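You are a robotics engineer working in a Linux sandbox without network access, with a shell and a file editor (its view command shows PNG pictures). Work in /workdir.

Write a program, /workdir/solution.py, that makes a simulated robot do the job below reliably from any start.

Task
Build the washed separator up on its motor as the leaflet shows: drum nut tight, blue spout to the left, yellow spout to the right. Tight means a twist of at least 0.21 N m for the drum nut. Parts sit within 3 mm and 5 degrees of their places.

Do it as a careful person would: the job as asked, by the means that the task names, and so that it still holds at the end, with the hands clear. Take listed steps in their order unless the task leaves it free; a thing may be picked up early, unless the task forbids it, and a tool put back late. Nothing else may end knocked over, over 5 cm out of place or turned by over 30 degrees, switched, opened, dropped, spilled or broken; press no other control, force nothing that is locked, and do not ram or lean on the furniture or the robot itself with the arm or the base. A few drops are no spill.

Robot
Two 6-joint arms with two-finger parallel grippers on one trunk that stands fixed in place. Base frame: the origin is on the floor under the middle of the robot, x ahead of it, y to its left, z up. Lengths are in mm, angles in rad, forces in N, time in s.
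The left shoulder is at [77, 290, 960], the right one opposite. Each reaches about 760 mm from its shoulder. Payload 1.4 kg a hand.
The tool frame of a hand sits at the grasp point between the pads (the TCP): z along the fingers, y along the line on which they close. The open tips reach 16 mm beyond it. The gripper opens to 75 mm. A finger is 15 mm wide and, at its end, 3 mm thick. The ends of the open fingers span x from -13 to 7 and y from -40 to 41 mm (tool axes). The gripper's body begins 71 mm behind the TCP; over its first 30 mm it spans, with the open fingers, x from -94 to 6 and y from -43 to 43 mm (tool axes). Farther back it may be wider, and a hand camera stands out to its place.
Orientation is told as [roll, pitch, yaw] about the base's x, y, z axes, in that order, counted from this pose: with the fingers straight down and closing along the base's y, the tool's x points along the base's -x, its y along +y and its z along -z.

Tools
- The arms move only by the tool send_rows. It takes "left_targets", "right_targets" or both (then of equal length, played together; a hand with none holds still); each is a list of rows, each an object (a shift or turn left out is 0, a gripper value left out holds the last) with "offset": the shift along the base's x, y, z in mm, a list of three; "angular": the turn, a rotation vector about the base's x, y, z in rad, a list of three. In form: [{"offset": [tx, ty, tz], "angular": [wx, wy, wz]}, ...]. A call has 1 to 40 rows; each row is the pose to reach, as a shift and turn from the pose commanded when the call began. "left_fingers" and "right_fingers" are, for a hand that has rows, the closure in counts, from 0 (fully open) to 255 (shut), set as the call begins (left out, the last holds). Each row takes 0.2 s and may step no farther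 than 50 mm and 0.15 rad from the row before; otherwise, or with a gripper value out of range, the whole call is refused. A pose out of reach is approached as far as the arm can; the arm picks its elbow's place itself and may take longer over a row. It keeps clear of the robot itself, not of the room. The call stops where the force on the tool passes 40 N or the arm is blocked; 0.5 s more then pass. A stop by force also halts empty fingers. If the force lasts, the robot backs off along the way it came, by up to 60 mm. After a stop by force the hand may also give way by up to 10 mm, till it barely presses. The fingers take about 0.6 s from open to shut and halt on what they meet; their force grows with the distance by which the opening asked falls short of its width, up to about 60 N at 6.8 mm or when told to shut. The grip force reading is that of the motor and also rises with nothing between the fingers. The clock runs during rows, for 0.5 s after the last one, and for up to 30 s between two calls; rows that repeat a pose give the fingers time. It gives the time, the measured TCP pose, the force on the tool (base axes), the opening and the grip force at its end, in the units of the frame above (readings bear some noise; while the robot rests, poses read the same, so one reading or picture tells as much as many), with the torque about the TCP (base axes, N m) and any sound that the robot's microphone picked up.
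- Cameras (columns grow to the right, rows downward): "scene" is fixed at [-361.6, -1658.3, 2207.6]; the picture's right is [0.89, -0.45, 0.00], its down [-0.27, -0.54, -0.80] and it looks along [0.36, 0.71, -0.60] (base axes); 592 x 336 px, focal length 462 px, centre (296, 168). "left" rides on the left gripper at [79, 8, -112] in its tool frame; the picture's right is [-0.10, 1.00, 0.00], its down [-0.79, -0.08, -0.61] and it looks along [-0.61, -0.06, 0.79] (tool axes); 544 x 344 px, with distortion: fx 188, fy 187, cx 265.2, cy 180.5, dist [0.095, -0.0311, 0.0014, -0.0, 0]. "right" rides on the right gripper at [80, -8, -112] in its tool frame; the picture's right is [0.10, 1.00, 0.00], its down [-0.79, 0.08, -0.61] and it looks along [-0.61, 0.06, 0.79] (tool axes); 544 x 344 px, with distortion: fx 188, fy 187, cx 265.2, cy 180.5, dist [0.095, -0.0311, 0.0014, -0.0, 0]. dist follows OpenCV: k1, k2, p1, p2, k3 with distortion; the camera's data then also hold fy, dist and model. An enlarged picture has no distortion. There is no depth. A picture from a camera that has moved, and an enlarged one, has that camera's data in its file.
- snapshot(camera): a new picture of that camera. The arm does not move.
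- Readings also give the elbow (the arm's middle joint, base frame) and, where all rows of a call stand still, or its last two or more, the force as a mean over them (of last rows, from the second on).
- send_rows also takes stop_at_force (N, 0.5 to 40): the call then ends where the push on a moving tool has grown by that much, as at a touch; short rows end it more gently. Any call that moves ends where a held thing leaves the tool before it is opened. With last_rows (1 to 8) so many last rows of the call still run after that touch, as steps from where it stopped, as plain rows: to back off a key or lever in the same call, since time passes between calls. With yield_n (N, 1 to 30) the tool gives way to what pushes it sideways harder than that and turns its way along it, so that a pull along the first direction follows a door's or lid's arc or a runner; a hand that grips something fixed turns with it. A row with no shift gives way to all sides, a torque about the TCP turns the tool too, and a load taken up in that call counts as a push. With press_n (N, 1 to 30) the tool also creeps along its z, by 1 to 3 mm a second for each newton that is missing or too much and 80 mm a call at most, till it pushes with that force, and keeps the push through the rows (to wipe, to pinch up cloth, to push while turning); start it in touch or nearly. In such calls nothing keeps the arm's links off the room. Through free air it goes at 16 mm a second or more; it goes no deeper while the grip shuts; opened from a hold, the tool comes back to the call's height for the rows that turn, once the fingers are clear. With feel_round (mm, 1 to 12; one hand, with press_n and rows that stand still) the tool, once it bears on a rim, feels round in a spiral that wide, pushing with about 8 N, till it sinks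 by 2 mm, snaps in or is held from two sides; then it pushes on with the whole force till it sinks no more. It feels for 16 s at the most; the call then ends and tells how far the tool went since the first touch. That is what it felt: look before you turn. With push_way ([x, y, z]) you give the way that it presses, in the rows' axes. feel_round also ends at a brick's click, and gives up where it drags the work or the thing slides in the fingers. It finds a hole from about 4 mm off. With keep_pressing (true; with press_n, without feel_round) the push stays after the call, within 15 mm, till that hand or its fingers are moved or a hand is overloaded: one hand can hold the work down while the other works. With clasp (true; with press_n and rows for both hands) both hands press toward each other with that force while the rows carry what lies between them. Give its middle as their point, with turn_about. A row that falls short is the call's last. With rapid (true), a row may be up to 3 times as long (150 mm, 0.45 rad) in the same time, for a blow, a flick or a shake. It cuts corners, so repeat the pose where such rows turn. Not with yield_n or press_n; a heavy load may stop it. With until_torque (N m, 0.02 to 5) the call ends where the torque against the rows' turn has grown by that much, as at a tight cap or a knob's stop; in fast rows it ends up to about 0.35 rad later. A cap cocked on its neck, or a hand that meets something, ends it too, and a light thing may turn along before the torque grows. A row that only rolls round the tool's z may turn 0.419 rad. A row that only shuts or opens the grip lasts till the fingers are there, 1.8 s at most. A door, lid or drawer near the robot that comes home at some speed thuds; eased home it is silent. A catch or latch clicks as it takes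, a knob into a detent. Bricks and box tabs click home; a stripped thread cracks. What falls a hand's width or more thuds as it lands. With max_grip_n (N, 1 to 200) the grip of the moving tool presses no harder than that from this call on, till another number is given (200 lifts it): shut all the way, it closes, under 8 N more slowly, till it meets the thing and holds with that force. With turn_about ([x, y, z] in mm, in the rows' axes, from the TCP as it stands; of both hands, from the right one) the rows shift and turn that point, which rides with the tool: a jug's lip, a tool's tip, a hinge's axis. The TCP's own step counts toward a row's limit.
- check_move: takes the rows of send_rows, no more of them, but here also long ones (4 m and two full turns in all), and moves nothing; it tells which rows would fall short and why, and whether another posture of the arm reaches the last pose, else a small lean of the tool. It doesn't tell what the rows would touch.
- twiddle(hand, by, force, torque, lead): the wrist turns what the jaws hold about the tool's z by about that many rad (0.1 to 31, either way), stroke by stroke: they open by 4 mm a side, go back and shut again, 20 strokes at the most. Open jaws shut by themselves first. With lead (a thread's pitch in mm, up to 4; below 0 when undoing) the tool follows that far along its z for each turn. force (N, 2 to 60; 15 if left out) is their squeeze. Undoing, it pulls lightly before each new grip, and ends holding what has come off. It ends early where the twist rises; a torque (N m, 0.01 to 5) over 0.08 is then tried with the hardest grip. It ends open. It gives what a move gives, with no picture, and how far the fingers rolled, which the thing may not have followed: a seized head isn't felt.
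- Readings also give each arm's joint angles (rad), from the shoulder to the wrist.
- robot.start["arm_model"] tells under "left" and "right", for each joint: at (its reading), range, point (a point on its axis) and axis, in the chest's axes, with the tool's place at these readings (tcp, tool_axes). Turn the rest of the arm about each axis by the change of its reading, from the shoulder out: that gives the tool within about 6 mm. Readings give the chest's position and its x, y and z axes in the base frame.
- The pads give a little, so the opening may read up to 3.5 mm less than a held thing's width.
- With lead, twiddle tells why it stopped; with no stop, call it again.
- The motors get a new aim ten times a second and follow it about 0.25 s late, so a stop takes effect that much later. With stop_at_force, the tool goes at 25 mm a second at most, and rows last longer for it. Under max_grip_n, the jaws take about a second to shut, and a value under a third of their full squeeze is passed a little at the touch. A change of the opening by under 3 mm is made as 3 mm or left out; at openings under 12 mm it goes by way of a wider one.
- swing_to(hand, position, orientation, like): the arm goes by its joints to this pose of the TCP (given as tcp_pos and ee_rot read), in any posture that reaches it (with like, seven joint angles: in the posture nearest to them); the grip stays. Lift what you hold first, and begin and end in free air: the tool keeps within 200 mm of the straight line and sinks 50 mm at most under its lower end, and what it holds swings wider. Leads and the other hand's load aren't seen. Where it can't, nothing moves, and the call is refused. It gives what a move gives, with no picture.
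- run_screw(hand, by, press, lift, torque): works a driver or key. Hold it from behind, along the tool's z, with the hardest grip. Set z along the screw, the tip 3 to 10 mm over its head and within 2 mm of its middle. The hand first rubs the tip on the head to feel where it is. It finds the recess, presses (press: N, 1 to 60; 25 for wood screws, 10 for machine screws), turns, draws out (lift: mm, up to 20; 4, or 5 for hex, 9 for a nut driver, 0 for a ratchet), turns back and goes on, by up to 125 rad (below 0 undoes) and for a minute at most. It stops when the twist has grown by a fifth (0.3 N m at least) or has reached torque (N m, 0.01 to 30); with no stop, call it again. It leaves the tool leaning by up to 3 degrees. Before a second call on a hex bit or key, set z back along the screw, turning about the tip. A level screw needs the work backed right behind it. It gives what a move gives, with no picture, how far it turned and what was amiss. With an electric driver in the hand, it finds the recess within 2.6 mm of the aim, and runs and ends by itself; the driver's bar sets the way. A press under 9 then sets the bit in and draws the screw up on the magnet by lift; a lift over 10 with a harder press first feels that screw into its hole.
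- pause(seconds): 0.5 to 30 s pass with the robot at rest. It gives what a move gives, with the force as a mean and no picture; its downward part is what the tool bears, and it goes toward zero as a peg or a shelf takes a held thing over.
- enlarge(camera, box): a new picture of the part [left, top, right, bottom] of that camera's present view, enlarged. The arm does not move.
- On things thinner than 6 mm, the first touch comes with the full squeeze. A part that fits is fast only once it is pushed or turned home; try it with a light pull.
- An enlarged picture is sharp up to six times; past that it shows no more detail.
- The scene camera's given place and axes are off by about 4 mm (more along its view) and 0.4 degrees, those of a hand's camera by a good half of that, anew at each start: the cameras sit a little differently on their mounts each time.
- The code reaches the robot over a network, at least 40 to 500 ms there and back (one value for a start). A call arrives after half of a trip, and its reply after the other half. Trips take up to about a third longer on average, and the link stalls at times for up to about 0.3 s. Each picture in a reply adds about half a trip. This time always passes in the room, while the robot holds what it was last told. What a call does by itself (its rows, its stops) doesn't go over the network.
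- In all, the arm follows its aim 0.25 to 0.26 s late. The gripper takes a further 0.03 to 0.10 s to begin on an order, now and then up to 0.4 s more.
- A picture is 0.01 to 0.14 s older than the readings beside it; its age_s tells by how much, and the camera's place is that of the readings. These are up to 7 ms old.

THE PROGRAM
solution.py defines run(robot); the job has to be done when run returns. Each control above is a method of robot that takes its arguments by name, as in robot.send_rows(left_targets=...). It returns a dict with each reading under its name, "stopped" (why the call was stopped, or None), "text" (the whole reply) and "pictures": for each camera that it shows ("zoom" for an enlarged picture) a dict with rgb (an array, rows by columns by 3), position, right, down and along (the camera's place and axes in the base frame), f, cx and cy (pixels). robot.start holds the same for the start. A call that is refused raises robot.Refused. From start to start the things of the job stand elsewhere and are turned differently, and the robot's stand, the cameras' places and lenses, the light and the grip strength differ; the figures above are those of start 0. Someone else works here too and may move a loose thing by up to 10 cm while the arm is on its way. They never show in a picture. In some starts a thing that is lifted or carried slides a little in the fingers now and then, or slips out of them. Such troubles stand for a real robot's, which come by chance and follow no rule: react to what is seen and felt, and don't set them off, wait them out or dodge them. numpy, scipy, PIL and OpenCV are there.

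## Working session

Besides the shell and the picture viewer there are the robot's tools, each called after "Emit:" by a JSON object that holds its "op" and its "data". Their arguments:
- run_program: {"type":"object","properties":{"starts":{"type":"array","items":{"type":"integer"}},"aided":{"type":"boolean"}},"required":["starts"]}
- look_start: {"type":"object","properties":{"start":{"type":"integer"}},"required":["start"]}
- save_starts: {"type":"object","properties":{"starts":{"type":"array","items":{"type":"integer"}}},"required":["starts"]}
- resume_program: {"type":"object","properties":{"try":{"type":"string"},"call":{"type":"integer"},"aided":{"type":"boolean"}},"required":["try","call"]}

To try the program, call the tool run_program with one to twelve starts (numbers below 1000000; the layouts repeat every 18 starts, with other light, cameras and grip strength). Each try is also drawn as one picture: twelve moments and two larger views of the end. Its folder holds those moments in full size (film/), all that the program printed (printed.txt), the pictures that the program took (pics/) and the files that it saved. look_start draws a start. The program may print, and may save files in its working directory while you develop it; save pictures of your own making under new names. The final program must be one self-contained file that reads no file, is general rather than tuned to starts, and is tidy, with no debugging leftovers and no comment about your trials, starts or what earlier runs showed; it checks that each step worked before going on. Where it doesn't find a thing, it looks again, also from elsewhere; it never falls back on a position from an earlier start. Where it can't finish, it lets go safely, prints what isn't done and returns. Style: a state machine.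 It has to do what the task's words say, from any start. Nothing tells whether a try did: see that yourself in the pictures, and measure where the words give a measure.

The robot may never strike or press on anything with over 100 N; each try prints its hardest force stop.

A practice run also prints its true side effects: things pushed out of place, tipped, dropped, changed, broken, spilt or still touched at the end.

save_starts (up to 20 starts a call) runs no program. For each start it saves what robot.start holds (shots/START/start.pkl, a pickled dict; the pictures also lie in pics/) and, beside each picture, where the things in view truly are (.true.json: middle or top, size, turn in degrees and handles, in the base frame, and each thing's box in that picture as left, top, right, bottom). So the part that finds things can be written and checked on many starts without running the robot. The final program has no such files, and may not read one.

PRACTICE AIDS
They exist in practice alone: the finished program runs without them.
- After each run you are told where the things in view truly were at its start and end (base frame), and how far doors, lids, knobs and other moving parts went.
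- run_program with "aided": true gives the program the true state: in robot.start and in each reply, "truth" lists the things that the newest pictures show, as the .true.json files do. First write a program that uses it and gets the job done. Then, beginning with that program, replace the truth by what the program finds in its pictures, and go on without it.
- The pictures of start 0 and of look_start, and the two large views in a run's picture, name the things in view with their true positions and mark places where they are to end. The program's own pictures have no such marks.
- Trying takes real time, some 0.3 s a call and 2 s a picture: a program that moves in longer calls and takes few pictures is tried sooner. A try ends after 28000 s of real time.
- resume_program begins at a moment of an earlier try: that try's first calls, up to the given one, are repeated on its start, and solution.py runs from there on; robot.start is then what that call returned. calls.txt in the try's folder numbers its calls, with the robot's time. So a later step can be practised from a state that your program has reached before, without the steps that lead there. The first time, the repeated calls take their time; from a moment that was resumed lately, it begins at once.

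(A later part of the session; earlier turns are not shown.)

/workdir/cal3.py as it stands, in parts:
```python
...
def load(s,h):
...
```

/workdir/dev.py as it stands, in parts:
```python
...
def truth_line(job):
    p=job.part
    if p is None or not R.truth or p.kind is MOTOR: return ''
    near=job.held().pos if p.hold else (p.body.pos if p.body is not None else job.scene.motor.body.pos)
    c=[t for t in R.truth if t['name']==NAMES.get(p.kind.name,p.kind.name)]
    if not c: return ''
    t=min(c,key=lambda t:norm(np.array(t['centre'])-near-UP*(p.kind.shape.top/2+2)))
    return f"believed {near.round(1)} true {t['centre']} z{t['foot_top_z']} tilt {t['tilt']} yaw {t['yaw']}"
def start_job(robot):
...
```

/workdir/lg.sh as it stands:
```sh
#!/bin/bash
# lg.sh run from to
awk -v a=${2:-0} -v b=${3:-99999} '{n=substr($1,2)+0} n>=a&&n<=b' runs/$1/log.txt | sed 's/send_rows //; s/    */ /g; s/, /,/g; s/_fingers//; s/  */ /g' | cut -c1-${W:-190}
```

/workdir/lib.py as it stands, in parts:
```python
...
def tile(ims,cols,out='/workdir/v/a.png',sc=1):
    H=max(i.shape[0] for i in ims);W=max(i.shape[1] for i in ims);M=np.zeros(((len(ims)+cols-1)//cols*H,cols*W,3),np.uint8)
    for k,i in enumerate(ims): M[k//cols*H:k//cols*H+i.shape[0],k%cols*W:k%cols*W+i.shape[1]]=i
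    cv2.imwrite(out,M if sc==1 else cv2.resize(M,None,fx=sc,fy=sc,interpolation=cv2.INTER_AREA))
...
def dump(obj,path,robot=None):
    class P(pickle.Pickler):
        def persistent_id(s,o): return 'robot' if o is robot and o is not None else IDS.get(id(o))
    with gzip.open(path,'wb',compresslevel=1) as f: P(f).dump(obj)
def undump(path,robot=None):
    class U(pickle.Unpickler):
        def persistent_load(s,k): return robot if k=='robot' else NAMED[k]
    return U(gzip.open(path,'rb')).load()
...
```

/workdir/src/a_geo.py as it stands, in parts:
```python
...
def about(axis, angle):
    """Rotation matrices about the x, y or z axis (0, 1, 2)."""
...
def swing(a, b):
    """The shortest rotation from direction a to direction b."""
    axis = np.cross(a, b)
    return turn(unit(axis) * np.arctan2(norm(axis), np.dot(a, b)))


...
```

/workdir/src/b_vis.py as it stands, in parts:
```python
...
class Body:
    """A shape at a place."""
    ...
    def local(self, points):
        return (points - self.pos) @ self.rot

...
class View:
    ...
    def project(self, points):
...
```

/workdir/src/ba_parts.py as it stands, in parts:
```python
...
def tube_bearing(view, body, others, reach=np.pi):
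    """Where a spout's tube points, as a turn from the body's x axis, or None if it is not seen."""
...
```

```bash
cd /workdir && W=200 ./lg.sh 029_start4 503 740 | grep -v '\] [lr] [0-9]* ' | grep -v '== \(approach\|grasp\|carry\|insert\|recover\)' | grep -v 'fit [A-Z_]* sup \(0.9\|1\)' | sed 's/believed/bel/' | cut -c1-150
```

```text
[512 835s] == align blue spout bel [ 545.6 -201.4 918.7] true [545.0,-161.0,934.0] z[915.0,954.0] tilt 1 yaw 92.0
[513 835s] held blue spout 0.96 [ 0.78 0.1 -0.6 ] [0.37 0.96]
[513 835s] tube 3.8521102434588843 1.095824524541871
[513 835s] fit STACK sup 0.81 col 0.68 n 270 at [ 545.7 -200.4 729.5] d [ 1. -0.1 -0.5] tilt [-0.1 0.2] sd [0.34 0.27 0.28]
[519 844s] at mouth [-0.15 -0.23 -2.38]
[520 845s] inserted -2.0 [-0.48 0.07 2.4 ]
[520 845s] == release blue spout bel [ 545.3 -199.8 828.9] true [547.0,-160.0,846.0] z[828.0,864.0] tilt 1 yaw 88.0
[522 849s] == check blue spout bel [ 545.5 -200.1 828.5] true [547.0,-160.0,846.0] z[829.0,863.0] tilt 0 yaw 88.0
[523 849s] fit STACK sup 0.66 col 0.75 n 393 at [ 545.5 -199.6 730. ] d [ 0.8 0.7 -0. ] tilt [-0.5 -0.1] sd [0.26 0.21 0.2 ]
[523 849s] sits blue spout [ 1.37 0.44 -0.48] 0.2 0.1 0.99 359
[523 849s] == choose blue spout bel [ 544.7 -200.2 829. ] true [547.0,-160.0,846.0] z[829.0,863.0] tilt 0 yaw 88.0
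[523 849s] plan yellow spout right 1 (73,40) (-32,40) 2.3 
[535 871s] == align yellow spout bel [ 544.1 -199.2 919.8] true [539.0,-235.0,944.0] z[919.0,970.0] tilt 1 yaw -94.0
[536 871s] held yellow spout 0.93 [-3.15 0.85 1.33] [ 0.73 -0.14]
[536 871s] tube None -3.3463191008749757
[536 871s] fit STACK sup 0.59 col 0.31 n 292 at [ 545.7 -200.5 729.2] d [ 1.1 -0.3 -0.8] tilt [-0.1 -0.1] sd [0.62 0.46 0.15]
[541 878s] at mouth [-0.84 0.25 -0.26]
[542 880s] inserted -1.5 [1.03 0.92 2.89]
[543 881s] inserted -2.0 [1.03 0.92 3.39]
[543 881s] == release yellow spout bel [ 546.7 -200.1 857.4] true [547.0,-238.0,883.0] z[857.0,909.0] tilt 1 yaw -91.0
[545 884s] == check yellow spout bel [ 545.5 -200.7 855.7] true [546.0,-238.0,882.0] z[857.0,907.0] tilt 0 yaw -91.0
[547 884s] fit STACK sup 0.69 col 0.00 n 287 at [ 543.2 -200.9 730.4] d [-1.5 -0.6 0.3] tilt [0.1 0.2] sd [0.6 0.47 0.15]
[549 887s] sits yellow spout [ 3.36 0.26 -0.4 ] 0.0 2.7 0.98 386
[549 887s] TROUBLE the yellow spout does not sit right
[550 890s] == choose yellow spout bel [ 546.7 -200.1 856.5] true [546.0,-238.0,882.0] z[857.0,907.0] tilt 0 yaw -91.0
[550 890s] plan yellow spout right 1 (23,20) (20,20) 0.9 
[562 906s] == align yellow spout bel [ 543.6 -200.4 924.3] true [543.0,-239.0,953.0] z[924.0,981.0] tilt 2 yaw -92.0
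[563 906s] held yellow spout 0.99 [ 0.98 -0.73 1.42] [0.49 1.83]
[563 906s] tube 3.7271102434588843 1.1613357685554828
[563 906s] fit STACK sup 0.71 col 0.36 n 263 at [ 545.3 -200.5 729.5] d [ 0.7 -0.3 -0.8] tilt [ 0.4 -0. ] sd [0.46 0.46 0.47]
[568 913s] at mouth [-0.08 0.56 -0.34]
[569 915s] inserted -1.5 [-0.22 0.27 1.54]
[570 916s] inserted -2.0 [-0.22 0.27 2.14]
[570 916s] == release yellow spout bel [ 546.7 -199.5 855.6] true [542.0,-237.0,882.0] z[857.0,907.0] tilt 0 yaw -96.0
[572 919s] == check yellow spout bel [ 546.1 -200.5 856. ] true [542.0,-237.0,882.0] z[857.0,907.0] tilt 0 yaw -96.0
[573 919s] fit STACK sup 0.68 col 0.38 n 298 at [ 545.6 -199.5 728.5] d [ 1. 0.8 -1.8] tilt [ 0.4 -0.4] sd [0.39 0.3 0.2 ]
[573 919s] sits yellow spout [0.27 0.88 1.77] 0.1 -1.1 0.97 361
[573 919s] == choose yellow spout bel [ 544.6 -200.3 856.7] true [542.0,-237.0,882.0] z[857.0,907.0] tilt 0 yaw -96.0
[573 919s] plan float chamber left 0 (0,0) (-38,0) 0.0 VIA [410. 40. 730.21]
[584 939s] == align float chamber bel [408.2 39.6 766.1] true [409.0,39.0,786.0] z[764.0,808.0] tilt 1 yaw -49.0
[585 939s] held float chamber 0.91 [0.57 0.3 0.32] [ 0.59 -0.25]
[585 939s] == set_down float chamber bel [408.3 39.7 766.2] true [409.0,39.0,786.0] z[764.0,808.0] tilt 1 yaw -49.0
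[587 943s] == release float chamber bel [409.3 39.2 732.3] true [409.0,40.0,752.0] z[730.0,774.0] tilt 1 yaw -49.0
[589 946s] == check float chamber bel [410. 40. 730.2] true [409.0,40.0,751.0] z[730.0,773.0] tilt 0 yaw -49.0
[590 946s] fit CHAMBER sup 0.88 col 1.00 n 409 at [407.9 39.3 732.4] d [-2.1 -0.7 2.2] tilt [0.3 0.2] sd [0.05 0.05 0.09]
[590 946s] == choose float chamber bel [407.9 39.3 732.4] true [409.0,40.0,751.0] z[730.0,773.0] tilt 0 yaw -49.0
[590 946s] plan float chamber right 0 (45,24) (15,24) 1.0 
[595 957s] fit CHAMBER sup 0.89 col 1.00 n 388 at [408.8 38.9 729.9] d [ 0. -0.2 0. ] tilt [ 0.1 -0.1] sd [0.06 0.07 0.07]
[600 968s] == align float chamber bel [ 545.8 -200.3 925. ] true [546.0,-201.0,946.0] z[923.0,969.0] tilt 1 yaw -79.0
[601 968s] fit CHAMBER sup 0.83 col 1.00 n 291 at [ 545. -200.5 925.3] d [-1.4 -0.4 -0.1] tilt [0.9 0.5] sd [0.09 0.06 0.07]
[601 968s] held float chamber 0.83 [-1.43 -0.03 0.48] [0.9 0.52]
[601 968s] fit STACK sup 0.85 col 0.09 n 189 at [ 545.2 -197.3 730.2] d [ 1.6 2.3 -0.1] tilt [0.2 0. ] sd [0.36 0.3 0.43]
[605 973s] at mouth [-0.18 0.37 0.74]
[606 975s] inserted -1.5 [-0.38 0.44 3.55]
[607 976s] inserted -2.0 [-0.4 0.29 2.73]
[607 976s] == release float chamber bel [ 545. -197. 900.9] true [546.0,-197.0,922.0] z[900.0,944.0] tilt 0 yaw -79.0
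[609 979s] == check float chamber bel [ 545.7 -197.3 900.2] true [547.0,-197.0,922.0] z[900.0,943.0] tilt 0 yaw -79.0
[610 979s] fit CHAMBER sup 0.83 col 1.00 n 378 at [ 546.1 -197.1 900.3] d [0.3 0.3 0.1] tilt [ 0. -0.1] sd [0.09 0.05 0.08]
[610 979s] fit STACK sup 0.81 col 0.00 n 170 at [ 545. -198.8 729.5] d [ 1.4 0.8 -0.7] tilt [0.1 0.2] sd [0.29 0.29 0.46]
[610 979s] sits float chamber [0.72 1.12 0.72] 0.1 0.0 0.83 378
[610 979s] == choose float chamber bel [ 543.6 -199.6 900.2] true [547.0,-197.0,922.0] z[900.0,943.0] tilt 0 yaw -79.0
[610 979s] plan float right 0 (-53,24) (15,24) 1.0 
[612 984s] fit FLOAT sup 0.77 col 1.00 n 197 at [ 339.5 -683.9 730.1] d [ 0.5 -0.3 -0.1] tilt [ 0.9 -0.5] sd [0.13 0.13 0.21]
[614 986s] fit FLOAT sup 0.77 col 1.00 n 211 at [ 339.5 -683.3 729.7] d [ 0. 0.6 -0.4] tilt [0.6 0.1] sd [0.11 0.12 0.14]
[619 997s] == align float bel [ 545.6 -200.4 965.7] true [546.0,-200.0,979.0] z[968.0,990.0] tilt 0 yaw -149.0
[620 997s] fit FLOAT sup 0.78 col 1.00 n 98 at [ 546.7 -200.1 967.4] d [0.5 0.2 1.3] tilt [-1.2 0.2] sd [0.4 0.18 0.38]
[620 997s] held float 0.78 [1.04 0.06 0.99] [-1.2 0.19]
[620 997s] fit STACK sup 0.66 col 0.70 n 348 at [ 545.1 -199.6 732.3] d [1.5 0. 2.1] tilt [-0.2 0.4] sd [0.27 0.25 0.18]
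[626 1005s] at mouth [0.3 0.95 2.99]
[627 1007s] inserted 24.0 [1.01 1.01 1.19]
[628 1009s] inserted 4 [-0.17 0.34 0.62]
[628 1009s] == release float bel [ 543.9 -197.6 917.9] true [544.0,-197.0,929.0] z[917.0,941.0] tilt 1 yaw -149.0
[630 1012s] == check float bel [ 544.2 -198. 913.3] true [544.0,-197.0,922.0] z[911.0,933.0] tilt 0 yaw -149.0
[631 1012s] fit FLOAT sup 0.55 col 0.85 n 24 at [ 542.9 -197.4 911. ] d [-1.3 0.7 -2.2] tilt [0.1 0.3] sd [2.82 1.18 2.23]
[631 1012s] fit STACK sup 0.78 col 0.63 n 455 at [ 545.6 -197.2 730.7] d [2. 2.4 0.5] tilt [-0. -0.] sd [0.23 0.2 0.09]
[631 1012s] sits float [-2.56 -0.06 -0.67] 0.3 0.0 0.55 24
[631 1012s] == choose float bel [ 543.6 -199.6 911.2] true [544.0,-197.0,922.0] z[911.0,933.0] tilt 0 yaw -149.0
[631 1012s] plan milk bowl left -1 (-98,8) (-30,8) 1.0 VIA [410. 120. 730.23]
[634 1023s] fit BOWL sup 0.88 col 1.00 n 319 at [644.2 189.9 730.5] d [1.9 0.3 0.3] tilt [ 0.2 -0. ] sd [0.18 0.15 0.17]
[636 1025s] fit BOWL sup 0.85 col 1.00 n 295 at [644.4 190.9 730.4] d [ 0.2 1.1 -0.1] tilt [ 0.2 -0.1] sd [0.18 0.14 0.16]
[642 1036s] == align milk bowl bel [416.2 113.2 764.7] true [419.0,112.0,802.0] z[762.0,842.0] tilt 1 yaw -15.0
[643 1036s] fit BOWL sup 0.84 col 1.00 n 262 at [418.9 111.8 764.8] d [ 3.2 -1.5 0.5] tilt [-0.3 0.5] sd [0.21 0.18 0.18]
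[643 1036s] held milk bowl 0.84 [3.54 0.34 0.45] [-0.33 0.49]
[643 1036s] == set_down milk bowl bel [418.9 111.8 764.8] true [419.0,112.0,802.0] z[762.0,842.0] tilt 1 yaw -15.0
[645 1040s] == release milk bowl bel [410.3 121.3 731.4] true [410.0,122.0,769.0] z[729.0,809.0] tilt 1 yaw -15.0
[647 1043s] == check milk bowl bel [410. 120. 730.2] true [410.0,122.0,769.0] z[730.0,808.0] tilt 0 yaw -14.0
[648 1043s] fit BOWL sup 0.86 col 1.00 n 297 at [409.5 121.5 731.4] d [-0.5 1.5 1.2] tilt [0. 0.4] sd [0.17 0.15 0.16]
[648 1043s] == choose milk bowl bel [409.5 121.5 731.4] true [410.0,122.0,769.0] z[730.0,808.0] tilt 0 yaw -14.0
[648 1043s] plan milk bowl right -1 (45,25) (-22,25) 1.2 
[651 1052s] fit BOWL sup 0.81 col 1.00 n 331 at [409.3 121.9 729.7] d [-0.2 0.5 -0.8] tilt [ 0.1 -0.1] sd [0.08 0.14 0.1 ]
[653 1054s] fit BOWL sup 0.82 col 1.00 n 334 at [408.8 122.2 729.8] d [-0.5 0.3 0.1] tilt [ 0.1 -0.1] sd [0.09 0.15 0.09]
[661 1067s] == align milk bowl bel [ 541. -194.2 973.5] true [537.0,-193.0,1012.0] z[971.0,1054.0] tilt 1 yaw -79.0
[662 1067s] fit BOWL sup 0.72 col 1.00 n 271 at [ 536.7 -191.7 974. ] d [-4.3 2.9 0.4] tilt [-0.9 -1.2] sd [0.21 0.21 0.12]
[662 1067s] held milk bowl 0.72 [-4.47 1.13 2.28] [-0.86 -1.15]
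[662 1067s] fit STACK sup 0.71 col 0.66 n 190 at [ 545.1 -197.6 729.6] d [ 1.6 2.2 -0.8] tilt [-0.2 0.5] sd [0.64 0.52 0.74]
[668 1076s] at mouth [-0.49 -0.61 1.15]
[669 1077s] inserted -1.0 [-1.5 -0.61 1.35]
[670 1079s] inserted -2.0 [-1.38 -0.78 2.24]
[670 1079s] == release milk bowl bel [ 543.4 -196.4 936.4] true [544.0,-197.0,975.0] z[934.0,1016.0] tilt 1 yaw -78.0
[672 1082s] == check milk bowl bel [ 544.3 -195.9 935.6] true [544.0,-197.0,974.0] z[935.0,1013.0] tilt 0 yaw -78.0
[673 1082s] fit BOWL sup 0.80 col 1.00 n 347 at [ 542.8 -196.9 935.4] d [-1.5 -1. -0.2] tilt [-0. -0.] sd [0.13 0.1 0.09]
[673 1082s] fit STACK sup 0.79 col 0.58 n 117 at [ 541.9 -199.1 732.9] d [-1.6 0.7 2.4] tilt [0.2 0.5] sd [2.31 1.1 5.18]
[673 1082s] sits milk bowl [ 0.15 0.3 -3.47] 0.0 0.0 0.8 347
[673 1082s] == choose milk bowl bel [ 543.6 -199.8 936.4] true [544.0,-197.0,974.0] z[935.0,1013.0] tilt 0 yaw -78.0
[673 1082s] plan milk plug right 0 (-22,36) (15,36) 1.5 
[677 1088s] fit PLUG sup 0.85 col 0.24 n 223 at [ 405.5 -430.9 734.7] d [ 1.3 -0. -0.1] tilt [-2. 0.6] sd [0.46 0.18 0.12]
[683 1101s] == align milk plug bel [ 544. -200. 983.5] true [541.0,-200.0,1028.0] z[983.0,1073.0] tilt 0 yaw -84.0
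[684 1101s] held milk plug 0.96 [-1.87 0.77 -0.15] [-0.59 -0.36]
[684 1101s] fit STACK sup 0.75 col 0.25 n 288 at [ 542.8 -196.5 729.7] d [-0.8 3.3 -0.8] tilt [ 0.1 -0. ] sd [0.38 0.3 0.09]
[689 1108s] at mouth [-0.16 0.22 0.81]
[690 1109s] inserted 5.0 [0.62 0.1 4.78]
[691 1113s] felt 5.0 [1.33 0.37 3.69]
[692 1114s] inserted -2.0 [1.44 0.53 2.41]
[692 1114s] == release milk plug bel [ 544.9 -196.6 945.1] true [543.0,-196.0,991.0] z[946.0,1036.0] tilt 1 yaw -84.0
[694 1117s] == check milk plug bel [ 543.2 -196.6 944.7] true [543.0,-197.0,985.0] z[940.0,1030.0] tilt 0 yaw -84.0
[695 1117s] fit STACK sup 0.70 col 0.31 n 285 at [ 542.5 -197.4 729.5] d [-1.1 2.3 -0.9] tilt [ 0.1 -0.1] sd [0.37 0.31 0.08]
[695 1117s] sits milk plug [ 1.45 0.61 -4.86] 0.7 0.0 0.95 106
[695 1117s] TROUBLE the milk plug does not sit right
[696 1120s] == choose milk plug bel [ 544.2 -197.1 939.7] true [543.0,-197.0,985.0] z[940.0,1030.0] tilt 0 yaw -84.0
[696 1120s] plan milk plug right 0 (15,40) (15,40) 1.7 
[699 1122s] fit PLUG sup 0.87 col 0.86 n 222 at [ 543.3 -197.3 939.5] d [-0.9 -0.3 -0.2] tilt [0.1 0. ] sd [0.57 0.21 0.18]
[701 1124s] fit PLUG sup 0.82 col 0.33 n 241 at [ 544.6 -196.6 939.9] d [1.3 0.8 0.5] tilt [-0.7 -0.4] sd [0.5 0.21 0.12]
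[706 1132s] == align milk plug bel [ 544.3 -200.1 981.4] true [542.0,-200.0,1027.0] z[981.0,1072.0] tilt 1 yaw -84.0
[707 1132s] held milk plug 0.93 [-0.8 -0.5 -0.3] [-0.78 0.83]
[707 1132s] fit STACK sup 0.74 col 0.06 n 299 at [ 542.3 -197.6 729.8] d [-1.2 2.2 -0.6] tilt [ 0.1 -0. ] sd [0.34 0.27 0.07]
[710 1137s] at mouth [-0.34 0.7 -1.13]
[711 1139s] inserted 5.0 [1.14 0.95 0.34]
[712 1140s] inserted -2.0 [ 1.68 1.05 -0.35]
[712 1140s] == release milk plug bel [ 544.6 -197.1 942.4] true [543.0,-197.0,989.0] z[943.0,1034.0] tilt 1 yaw -84.0
[714 1143s] == check milk plug bel [ 542.7 -197.8 944.8] true [543.0,-197.0,985.0] z[940.0,1030.0] tilt 0 yaw -84.0
[715 1143s] fit STACK sup 0.71 col 0.19 n 309 at [ 542. -197.2 729.7] d [-1.5 2.6 -0.7] tilt [ 0.1 -0. ] sd [0.31 0.25 0.07]
[715 1143s] sits milk plug [ 1.46 0.67 -4.87] 0.5 0.0 0.91 110
[715 1143s] TROUBLE the milk plug does not sit right
[716 1146s] == choose milk plug bel [ 543.8 -196.6 939.8] true [543.0,-197.0,985.0] z[940.0,1030.0] tilt 0 yaw -84.0
[716 1146s] plan milk plug right 0 (15,40) (15,40) 1.7 
[718 1147s] fit PLUG sup 0.88 col 0.86 n 222 at [ 543. -196.6 939.5] d [-0.9 -0. -0.3] tilt [0. 0.1] sd [0.57 0.22 0.17]
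[720 1149s] fit PLUG sup 0.81 col 0.24 n 240 at [ 544.7 -195.8 940.1] d [1.7 0.9 0.6] tilt [-1. -0.5] sd [0.5 0.22 0.12]
[725 1158s] == align milk plug bel [ 543.7 -200.8 978.8] true [542.0,-200.0,1024.0] z[979.0,1069.0] tilt 1 yaw -84.0
[726 1158s] held milk plug 0.91 [-1.13 0.42 -0.02] [-0.07 0.37]
[726 1158s] fit STACK sup 0.74 col 0.19 n 303 at [ 542. -197.2 730. ] d [-1.5 2.6 -0.3] tilt [ 0.1 -0.1] sd [0.32 0.26 0.07]
[728 1161s] at mouth [-0.67 -0. -0.6 ]
[729 1162s] inserted 5.0 [1.24 0.35 0.37]
[730 1164s] inserted -2.0 [ 1.35 0.28 -0.22]
[730 1164s] == release milk plug bel [ 544.1 -197.5 942.8] true [543.0,-197.0,989.0] z[944.0,1034.0] tilt 0 yaw -84.0
[732 1167s] == check milk plug bel [ 542.4 -197.5 945. ] true [543.0,-197.0,985.0] z[940.0,1030.0] tilt 0 yaw -84.0
[733 1167s] fit STACK sup 0.70 col 0.19 n 309 at [ 541.9 -197.3 729.6] d [-1.6 2.5 -0.8] tilt [ 0.1 -0.1] sd [0.31 0.25 0.07]
[733 1167s] sits milk plug [ 1.87 0.4 -4.99] 0.6 0.0 0.92 110
[733 1167s] == choose milk plug bel [ 543.5 -199.8 945.4] true [543.0,-197.0,985.0] z[940.0,1030.0] tilt 0 yaw -84.0
[733 1167s] == finish milk plug bel [ 543.5 -199.8 945.4] true [543.0,-197.0,985.0] z[940.0,1030.0] tilt 0 yaw -84.0
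```

View /workdir/runs/029_start4/film.png

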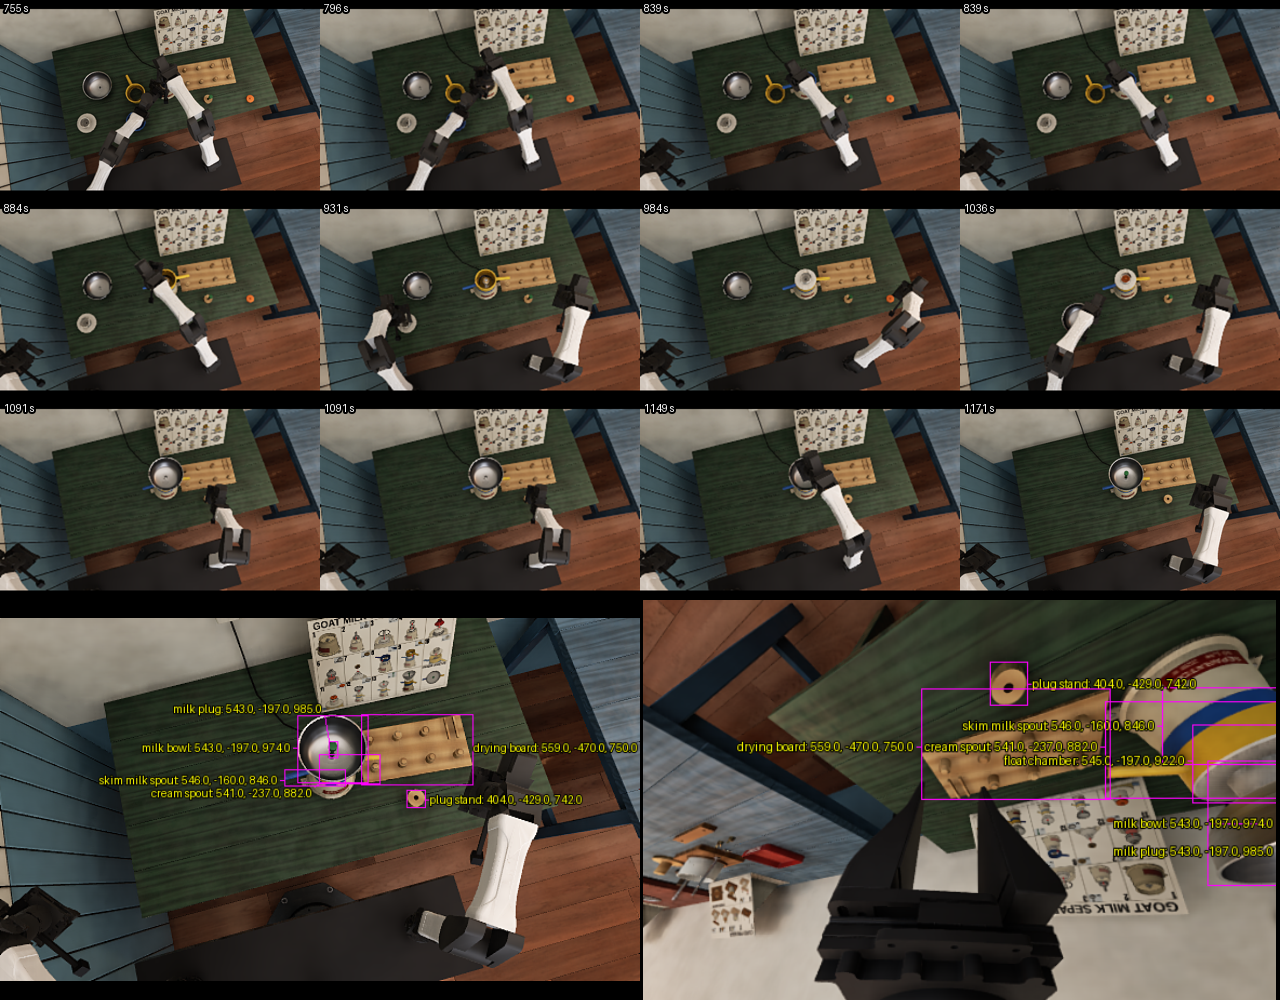

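```bash
cd /workdir && cat > t9.py <<'E'
exec(open('/workdir/lib.py').read())
import re,json
data={SKIM_SPOUT:[],CREAM_SPOUT:[]}
for st in (0,4,5,7):
    T={}
    for f in glob.glob(f'shots/{st}/pics/*.true.json'):
        t=json.load(open(f)); t=t if isinstance(t,list) else t['things']
        T.update({x['name']:x for x in t})
    for f in sorted(glob.glob(f'runs/010_start{st}/v/*.pkl')):
        v,fits=undump(f)
        if v.distortion is not None: continue
        for fit,g,l,o in fits[-1:]:
            for k,nm in ((SKIM_SPOUT,'skim milk spout'),(CREAM_SPOUT,'cream spout')):
                if fit.shape is k.shape and fit.support>.8 and int(f[-8:-4])>12: data[k].append((f,v,Body(k.shape,fit.pos,about(2,T[nm]['yaw']*DEG)),o))
for run,n,k,yaw in ((27,498,SKIM_SPOUT,106),(27,516,SKIM_SPOUT,92),(28,521,SKIM_SPOUT,89),(29,523,SKIM_SPOUT,88),(29,513,SKIM_SPOUT,92),(29,549,CREAM_SPOUT,-91),(29,563,CREAM_SPOUT,-92),(29,573,CREAM_SPOUT,-96),(29,552,CREAM_SPOUT,-91),(29,553,CREAM_SPOUT,-91),(29,555,CREAM_SPOUT,-91)):
    f=f'runs/0{run}_start4/v/{n:04d}.pkl'
    if os.path.exists(f):
        v,fits=undump(f); fit=fits[0][0]; data[k].append((f,v,Body(k.shape,fit.pos,swing(UP,fit.rot[:,2])@about(2,yaw*DEG)),fits[0][3]))
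ims=[]
for k,D in data.items():
    print(k.name)
    for f,v,b,o in D:
        row=[]
        for dz in (-4,0,4,8,12,16):
            a=tube_bearing(v,Body(k.shape,b.pos+dz*UP,b.rot),[],.5); row.append(np.nan if a is None else a/DEG)
        print(f[5:-4],np.round(row,1),'eye',b.local(v.eye).round())
        if abs(b.local(v.eye)[1])>80:
            x,z=np.meshgrid(np.arange(40,150,.3),np.arange(55,-15,-.3)); P=b.pos+np.stack([x,0*x,z],-1)@b.rot.T
            im=cv2.remap((255*(v.rgb[:,:,::-1]/255.)**0.7).astype(np.uint8),v.project(P).astype(np.float32),None,cv2.INTER_CUBIC)
            for zz in (0,10,20,30): im[int((55-zz)/.3),::6]=(0,0,255)
            ims.append(im)
tile(ims,4)
pickle.dump(None,open('/dev/null','wb'))
E
python3 t9.py
```

```text
blue spout
010_start0/v/0038 [0.2 1.  1.6 2.4 3.2 3.9] eye [-468.   98.  369.]
010_start4/v/0032 [-1.2 -0.3  0.5  1.4  2.2  3.2] eye [-170.  124.  365.]
010_start5/v/0034 [0.4 0.5 0.6 0.6 0.7 nan] eye [-534.    8.  369.]
010_start7/v/0041 [-0.3 -0.4 -0.5 -0.5 -0.6 -0.8] eye [-447.   -4.  368.]
027_start4/v/0498 [-2.6 -0.8  1.2  2.9  4.5  6.2] eye [-16. 119. 181.]
027_start4/v/0516 [-2.2 -0.5  1.   2.7  4.4  6.1] eye [-17. 115. 190.]
028_start4/v/0521 [-1.6  0.2  1.7  3.1  4.7  6.2] eye [-22. 115. 189.]
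029_start4/v/0523 [-1.4  0.4  1.9  3.5  5.4  7.2] eye [-14. 119. 188.]
029_start4/v/0513 [-1.5  0.6  3.   5.   7.9 11. ] eye [-14. 121. 119.]
yellow spout
010_start0/v/0039 [ 5.2  1.9 -0.5 -3.4 -6.3 -9.2] eye [-395. -383.  371.]
010_start4/v/0033 [ 0.6 -0.1 -0.9 -1.8 -2.6  nan] eye [-264. -100.  365.]
010_start5/v/0035 [-9.6 -7.1 -3.6 -0.3  2.8  5.9] eye [238. 552. 369.]
010_start7/v/0067 [6.1 3.4 nan nan nan nan] eye [-236. -195.  367.]
010_start7/v/0072 [nan nan nan nan nan nan] eye [-326. -204.  374.]
010_start7/v/0085 [0.2 0.4 0.7 1.  nan nan] eye [-315.   39.  359.]
029_start4/v/0549 [ 3.6  1.8 -0.1 -2.  -3.7 -5.5] eye [ 104. -160.  222.]
029_start4/v/0563 [  7.7   4.5   1.2  -2.3  -6.1 -10.1] eye [   7. -126.  124.]
029_start4/v/0573 [ 5.2  2.9  0.2 -2.4 -5.4 -8. ] eye [  11. -125.  150.]
029_start4/v/0552 [ 5.1  3.1  0.7 -1.2 -3.4 -5.5] eye [  10. -122.  195.]
```

View /workdir/v/a.png

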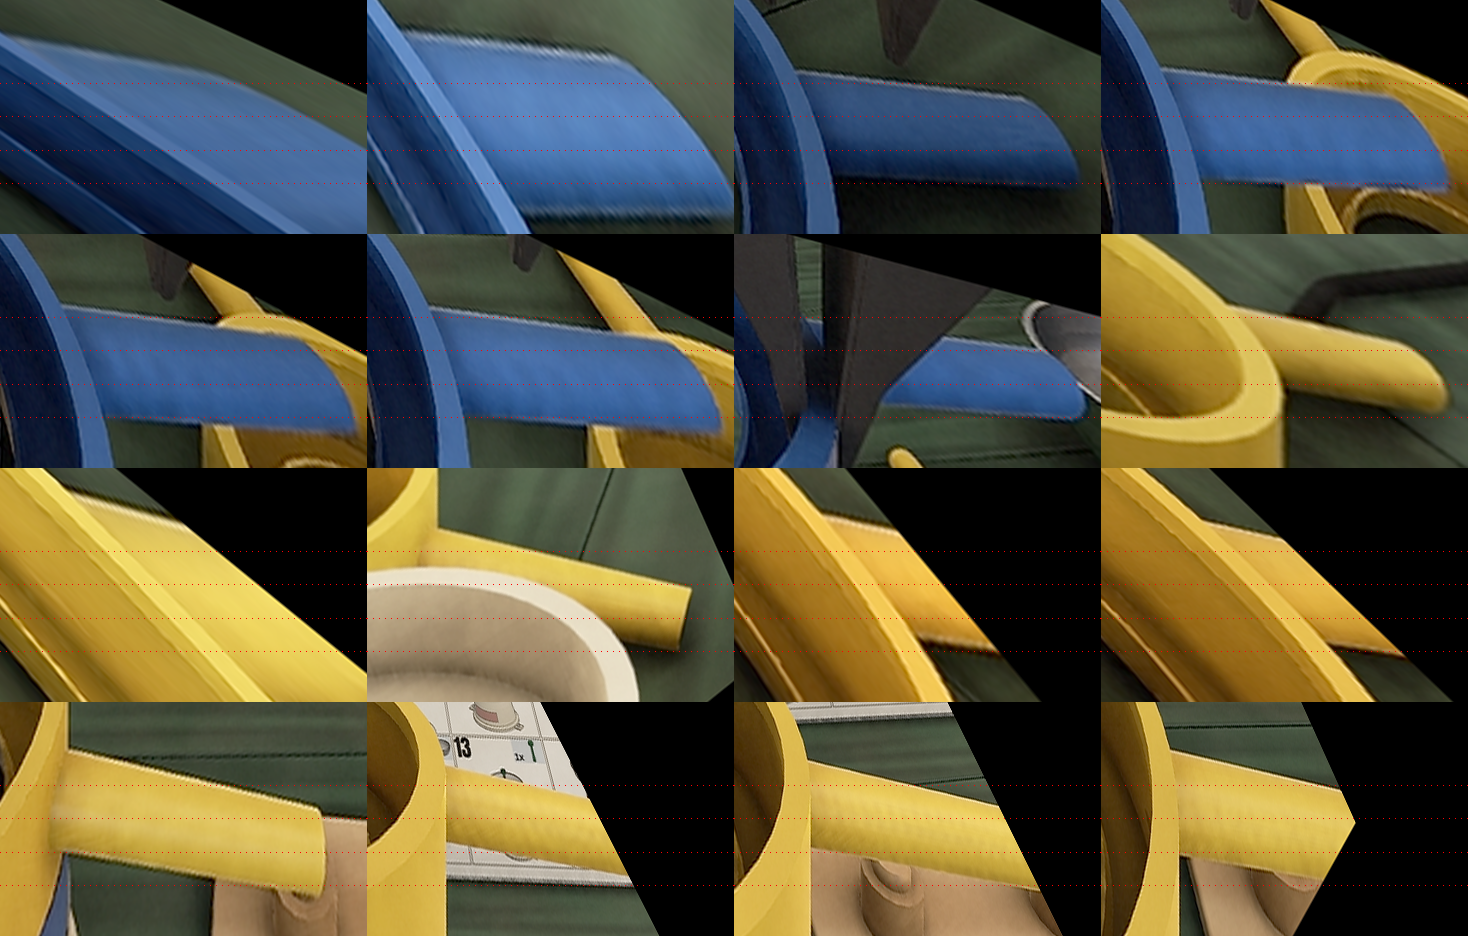

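```bash
cd /workdir && grep -n "TUBE\|tube" src/*.py | grep -v "^src/ba_parts.py.*def tube_bearing" | cut -c1-190
```

```text
src/ba_parts.py:25:    It is let go `drop` over its seat, and lifted by `lift` to get it free. tube: where a spout is to
src/ba_parts.py:28:    def __init__(self, name, shape, grip, rest, clear, mouth, seat, drop=0.0, lift=25.0, tube=None, weight=0.0):
src/ba_parts.py:29:        self.name, self.shape, self.grip, self.tube, self.weight = name, shape, grip, tube, weight
src/ba_parts.py:77:                  rest=0, clear=180, mouth=105, seat=99, tube=np.pi / 2)
src/ba_parts.py:79:                   rest=0, clear=180, mouth=133, seat=126.5, tube=-np.pi / 2)
src/ba_parts.py:114:TUBE = np.array([(x, 0, 18 - (x - 58) * 0.08, 11.5 - (x - 58) * 0.03) for x in np.linspace(64, 128, 7)])
src/ba_parts.py:119:    """Where a spout's tube points, as a turn from the body's x axis, or None if it is not seen."""
src/e_plan.py:49:    def spheres(self, tube=True):
src/e_plan.py:55:        return np.vstack(rings + ([TUBE] if tube and self.kind.tube else []))
src/e_plan.py:99:        groups += [carried(TUBE, part.body.pos, part.body.rot) for part in self.parts
src/e_plan.py:100:                   if part.kind.tube and part.body is not None and part is not but]
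src/e_plan.py:135:        free = self.room_for(part, part.spheres(tube=False), spots, LEVEL)
src/e_plan.py:225:        return bearing(body.rot[:, 0]) if self.part.kind.tube else 0.0
src/e_plan.py:252:        if self.part.kind.tube:
src/e_plan.py:265:            for n in range(0, len(self.YAWS), 2) if part.kind.tube else [0]:
src/e_plan.py:267:                if not part.kind.tube or scene.room_for(part, TUBE, spot, rot) > 14:
src/f_find.py:80:        """An enlarged picture of a body, with room for a spout's tube, and the fit to it."""
src/f_find.py:82:        if but is not None and but.kind.tube:
src/f_find.py:87:    def sight_tube(self, part, view):
src/f_find.py:88:        """How far a spout's tube is turned from where it is thought to be, by this view or by others."""
src/f_find.py:93:            turned = tube_bearing(view, body, others, 0.5)
src/f_find.py:99:        raise Trouble('the tube of the %s is not to be seen' % part.kind.name)
src/f_find.py:115:        spouts = [part for part in self.scene.parts if part.kind.tube]
src/f_find.py:192:        heading = tube_bearing(view, Body(kind.shape, fit.pos), self.scene.bodies(part)) if kind.tube else 0
src/g_job.py:38:        return Body(part.kind.shape, motor.point(part.seat), motor.rot @ about(2, part.kind.tube or 0))
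src/g_job.py:61:        if self.part.kind.tube:
src/g_job.py:118:            turned = tube_bearing(view, part.body, self.scene.bodies(part), 0.5) if kind.tube else None
src/g_job.py:152:        if kind.tube:
src/g_job.py:153:            points.append(carried(TUBE, self.held().pos, self.held().rot)[:, :3])
src/g_job.py:161:        if kind.tube:
src/g_job.py:163:            turned = tube_bearing(view, fit, [], 0.5)
src/g_job.py:164:            log('   tube', turned and turned / DEG, wrap(swung) / DEG)
src/g_job.py:220:        if kind.tube:
src/g_job.py:221:            points.append(carried(TUBE, part.body.pos, part.body.rot)[:, :3])
src/g_job.py:229:        turned = self.eyes.sight_tube(part, view) if kind.tube else 0.0
```

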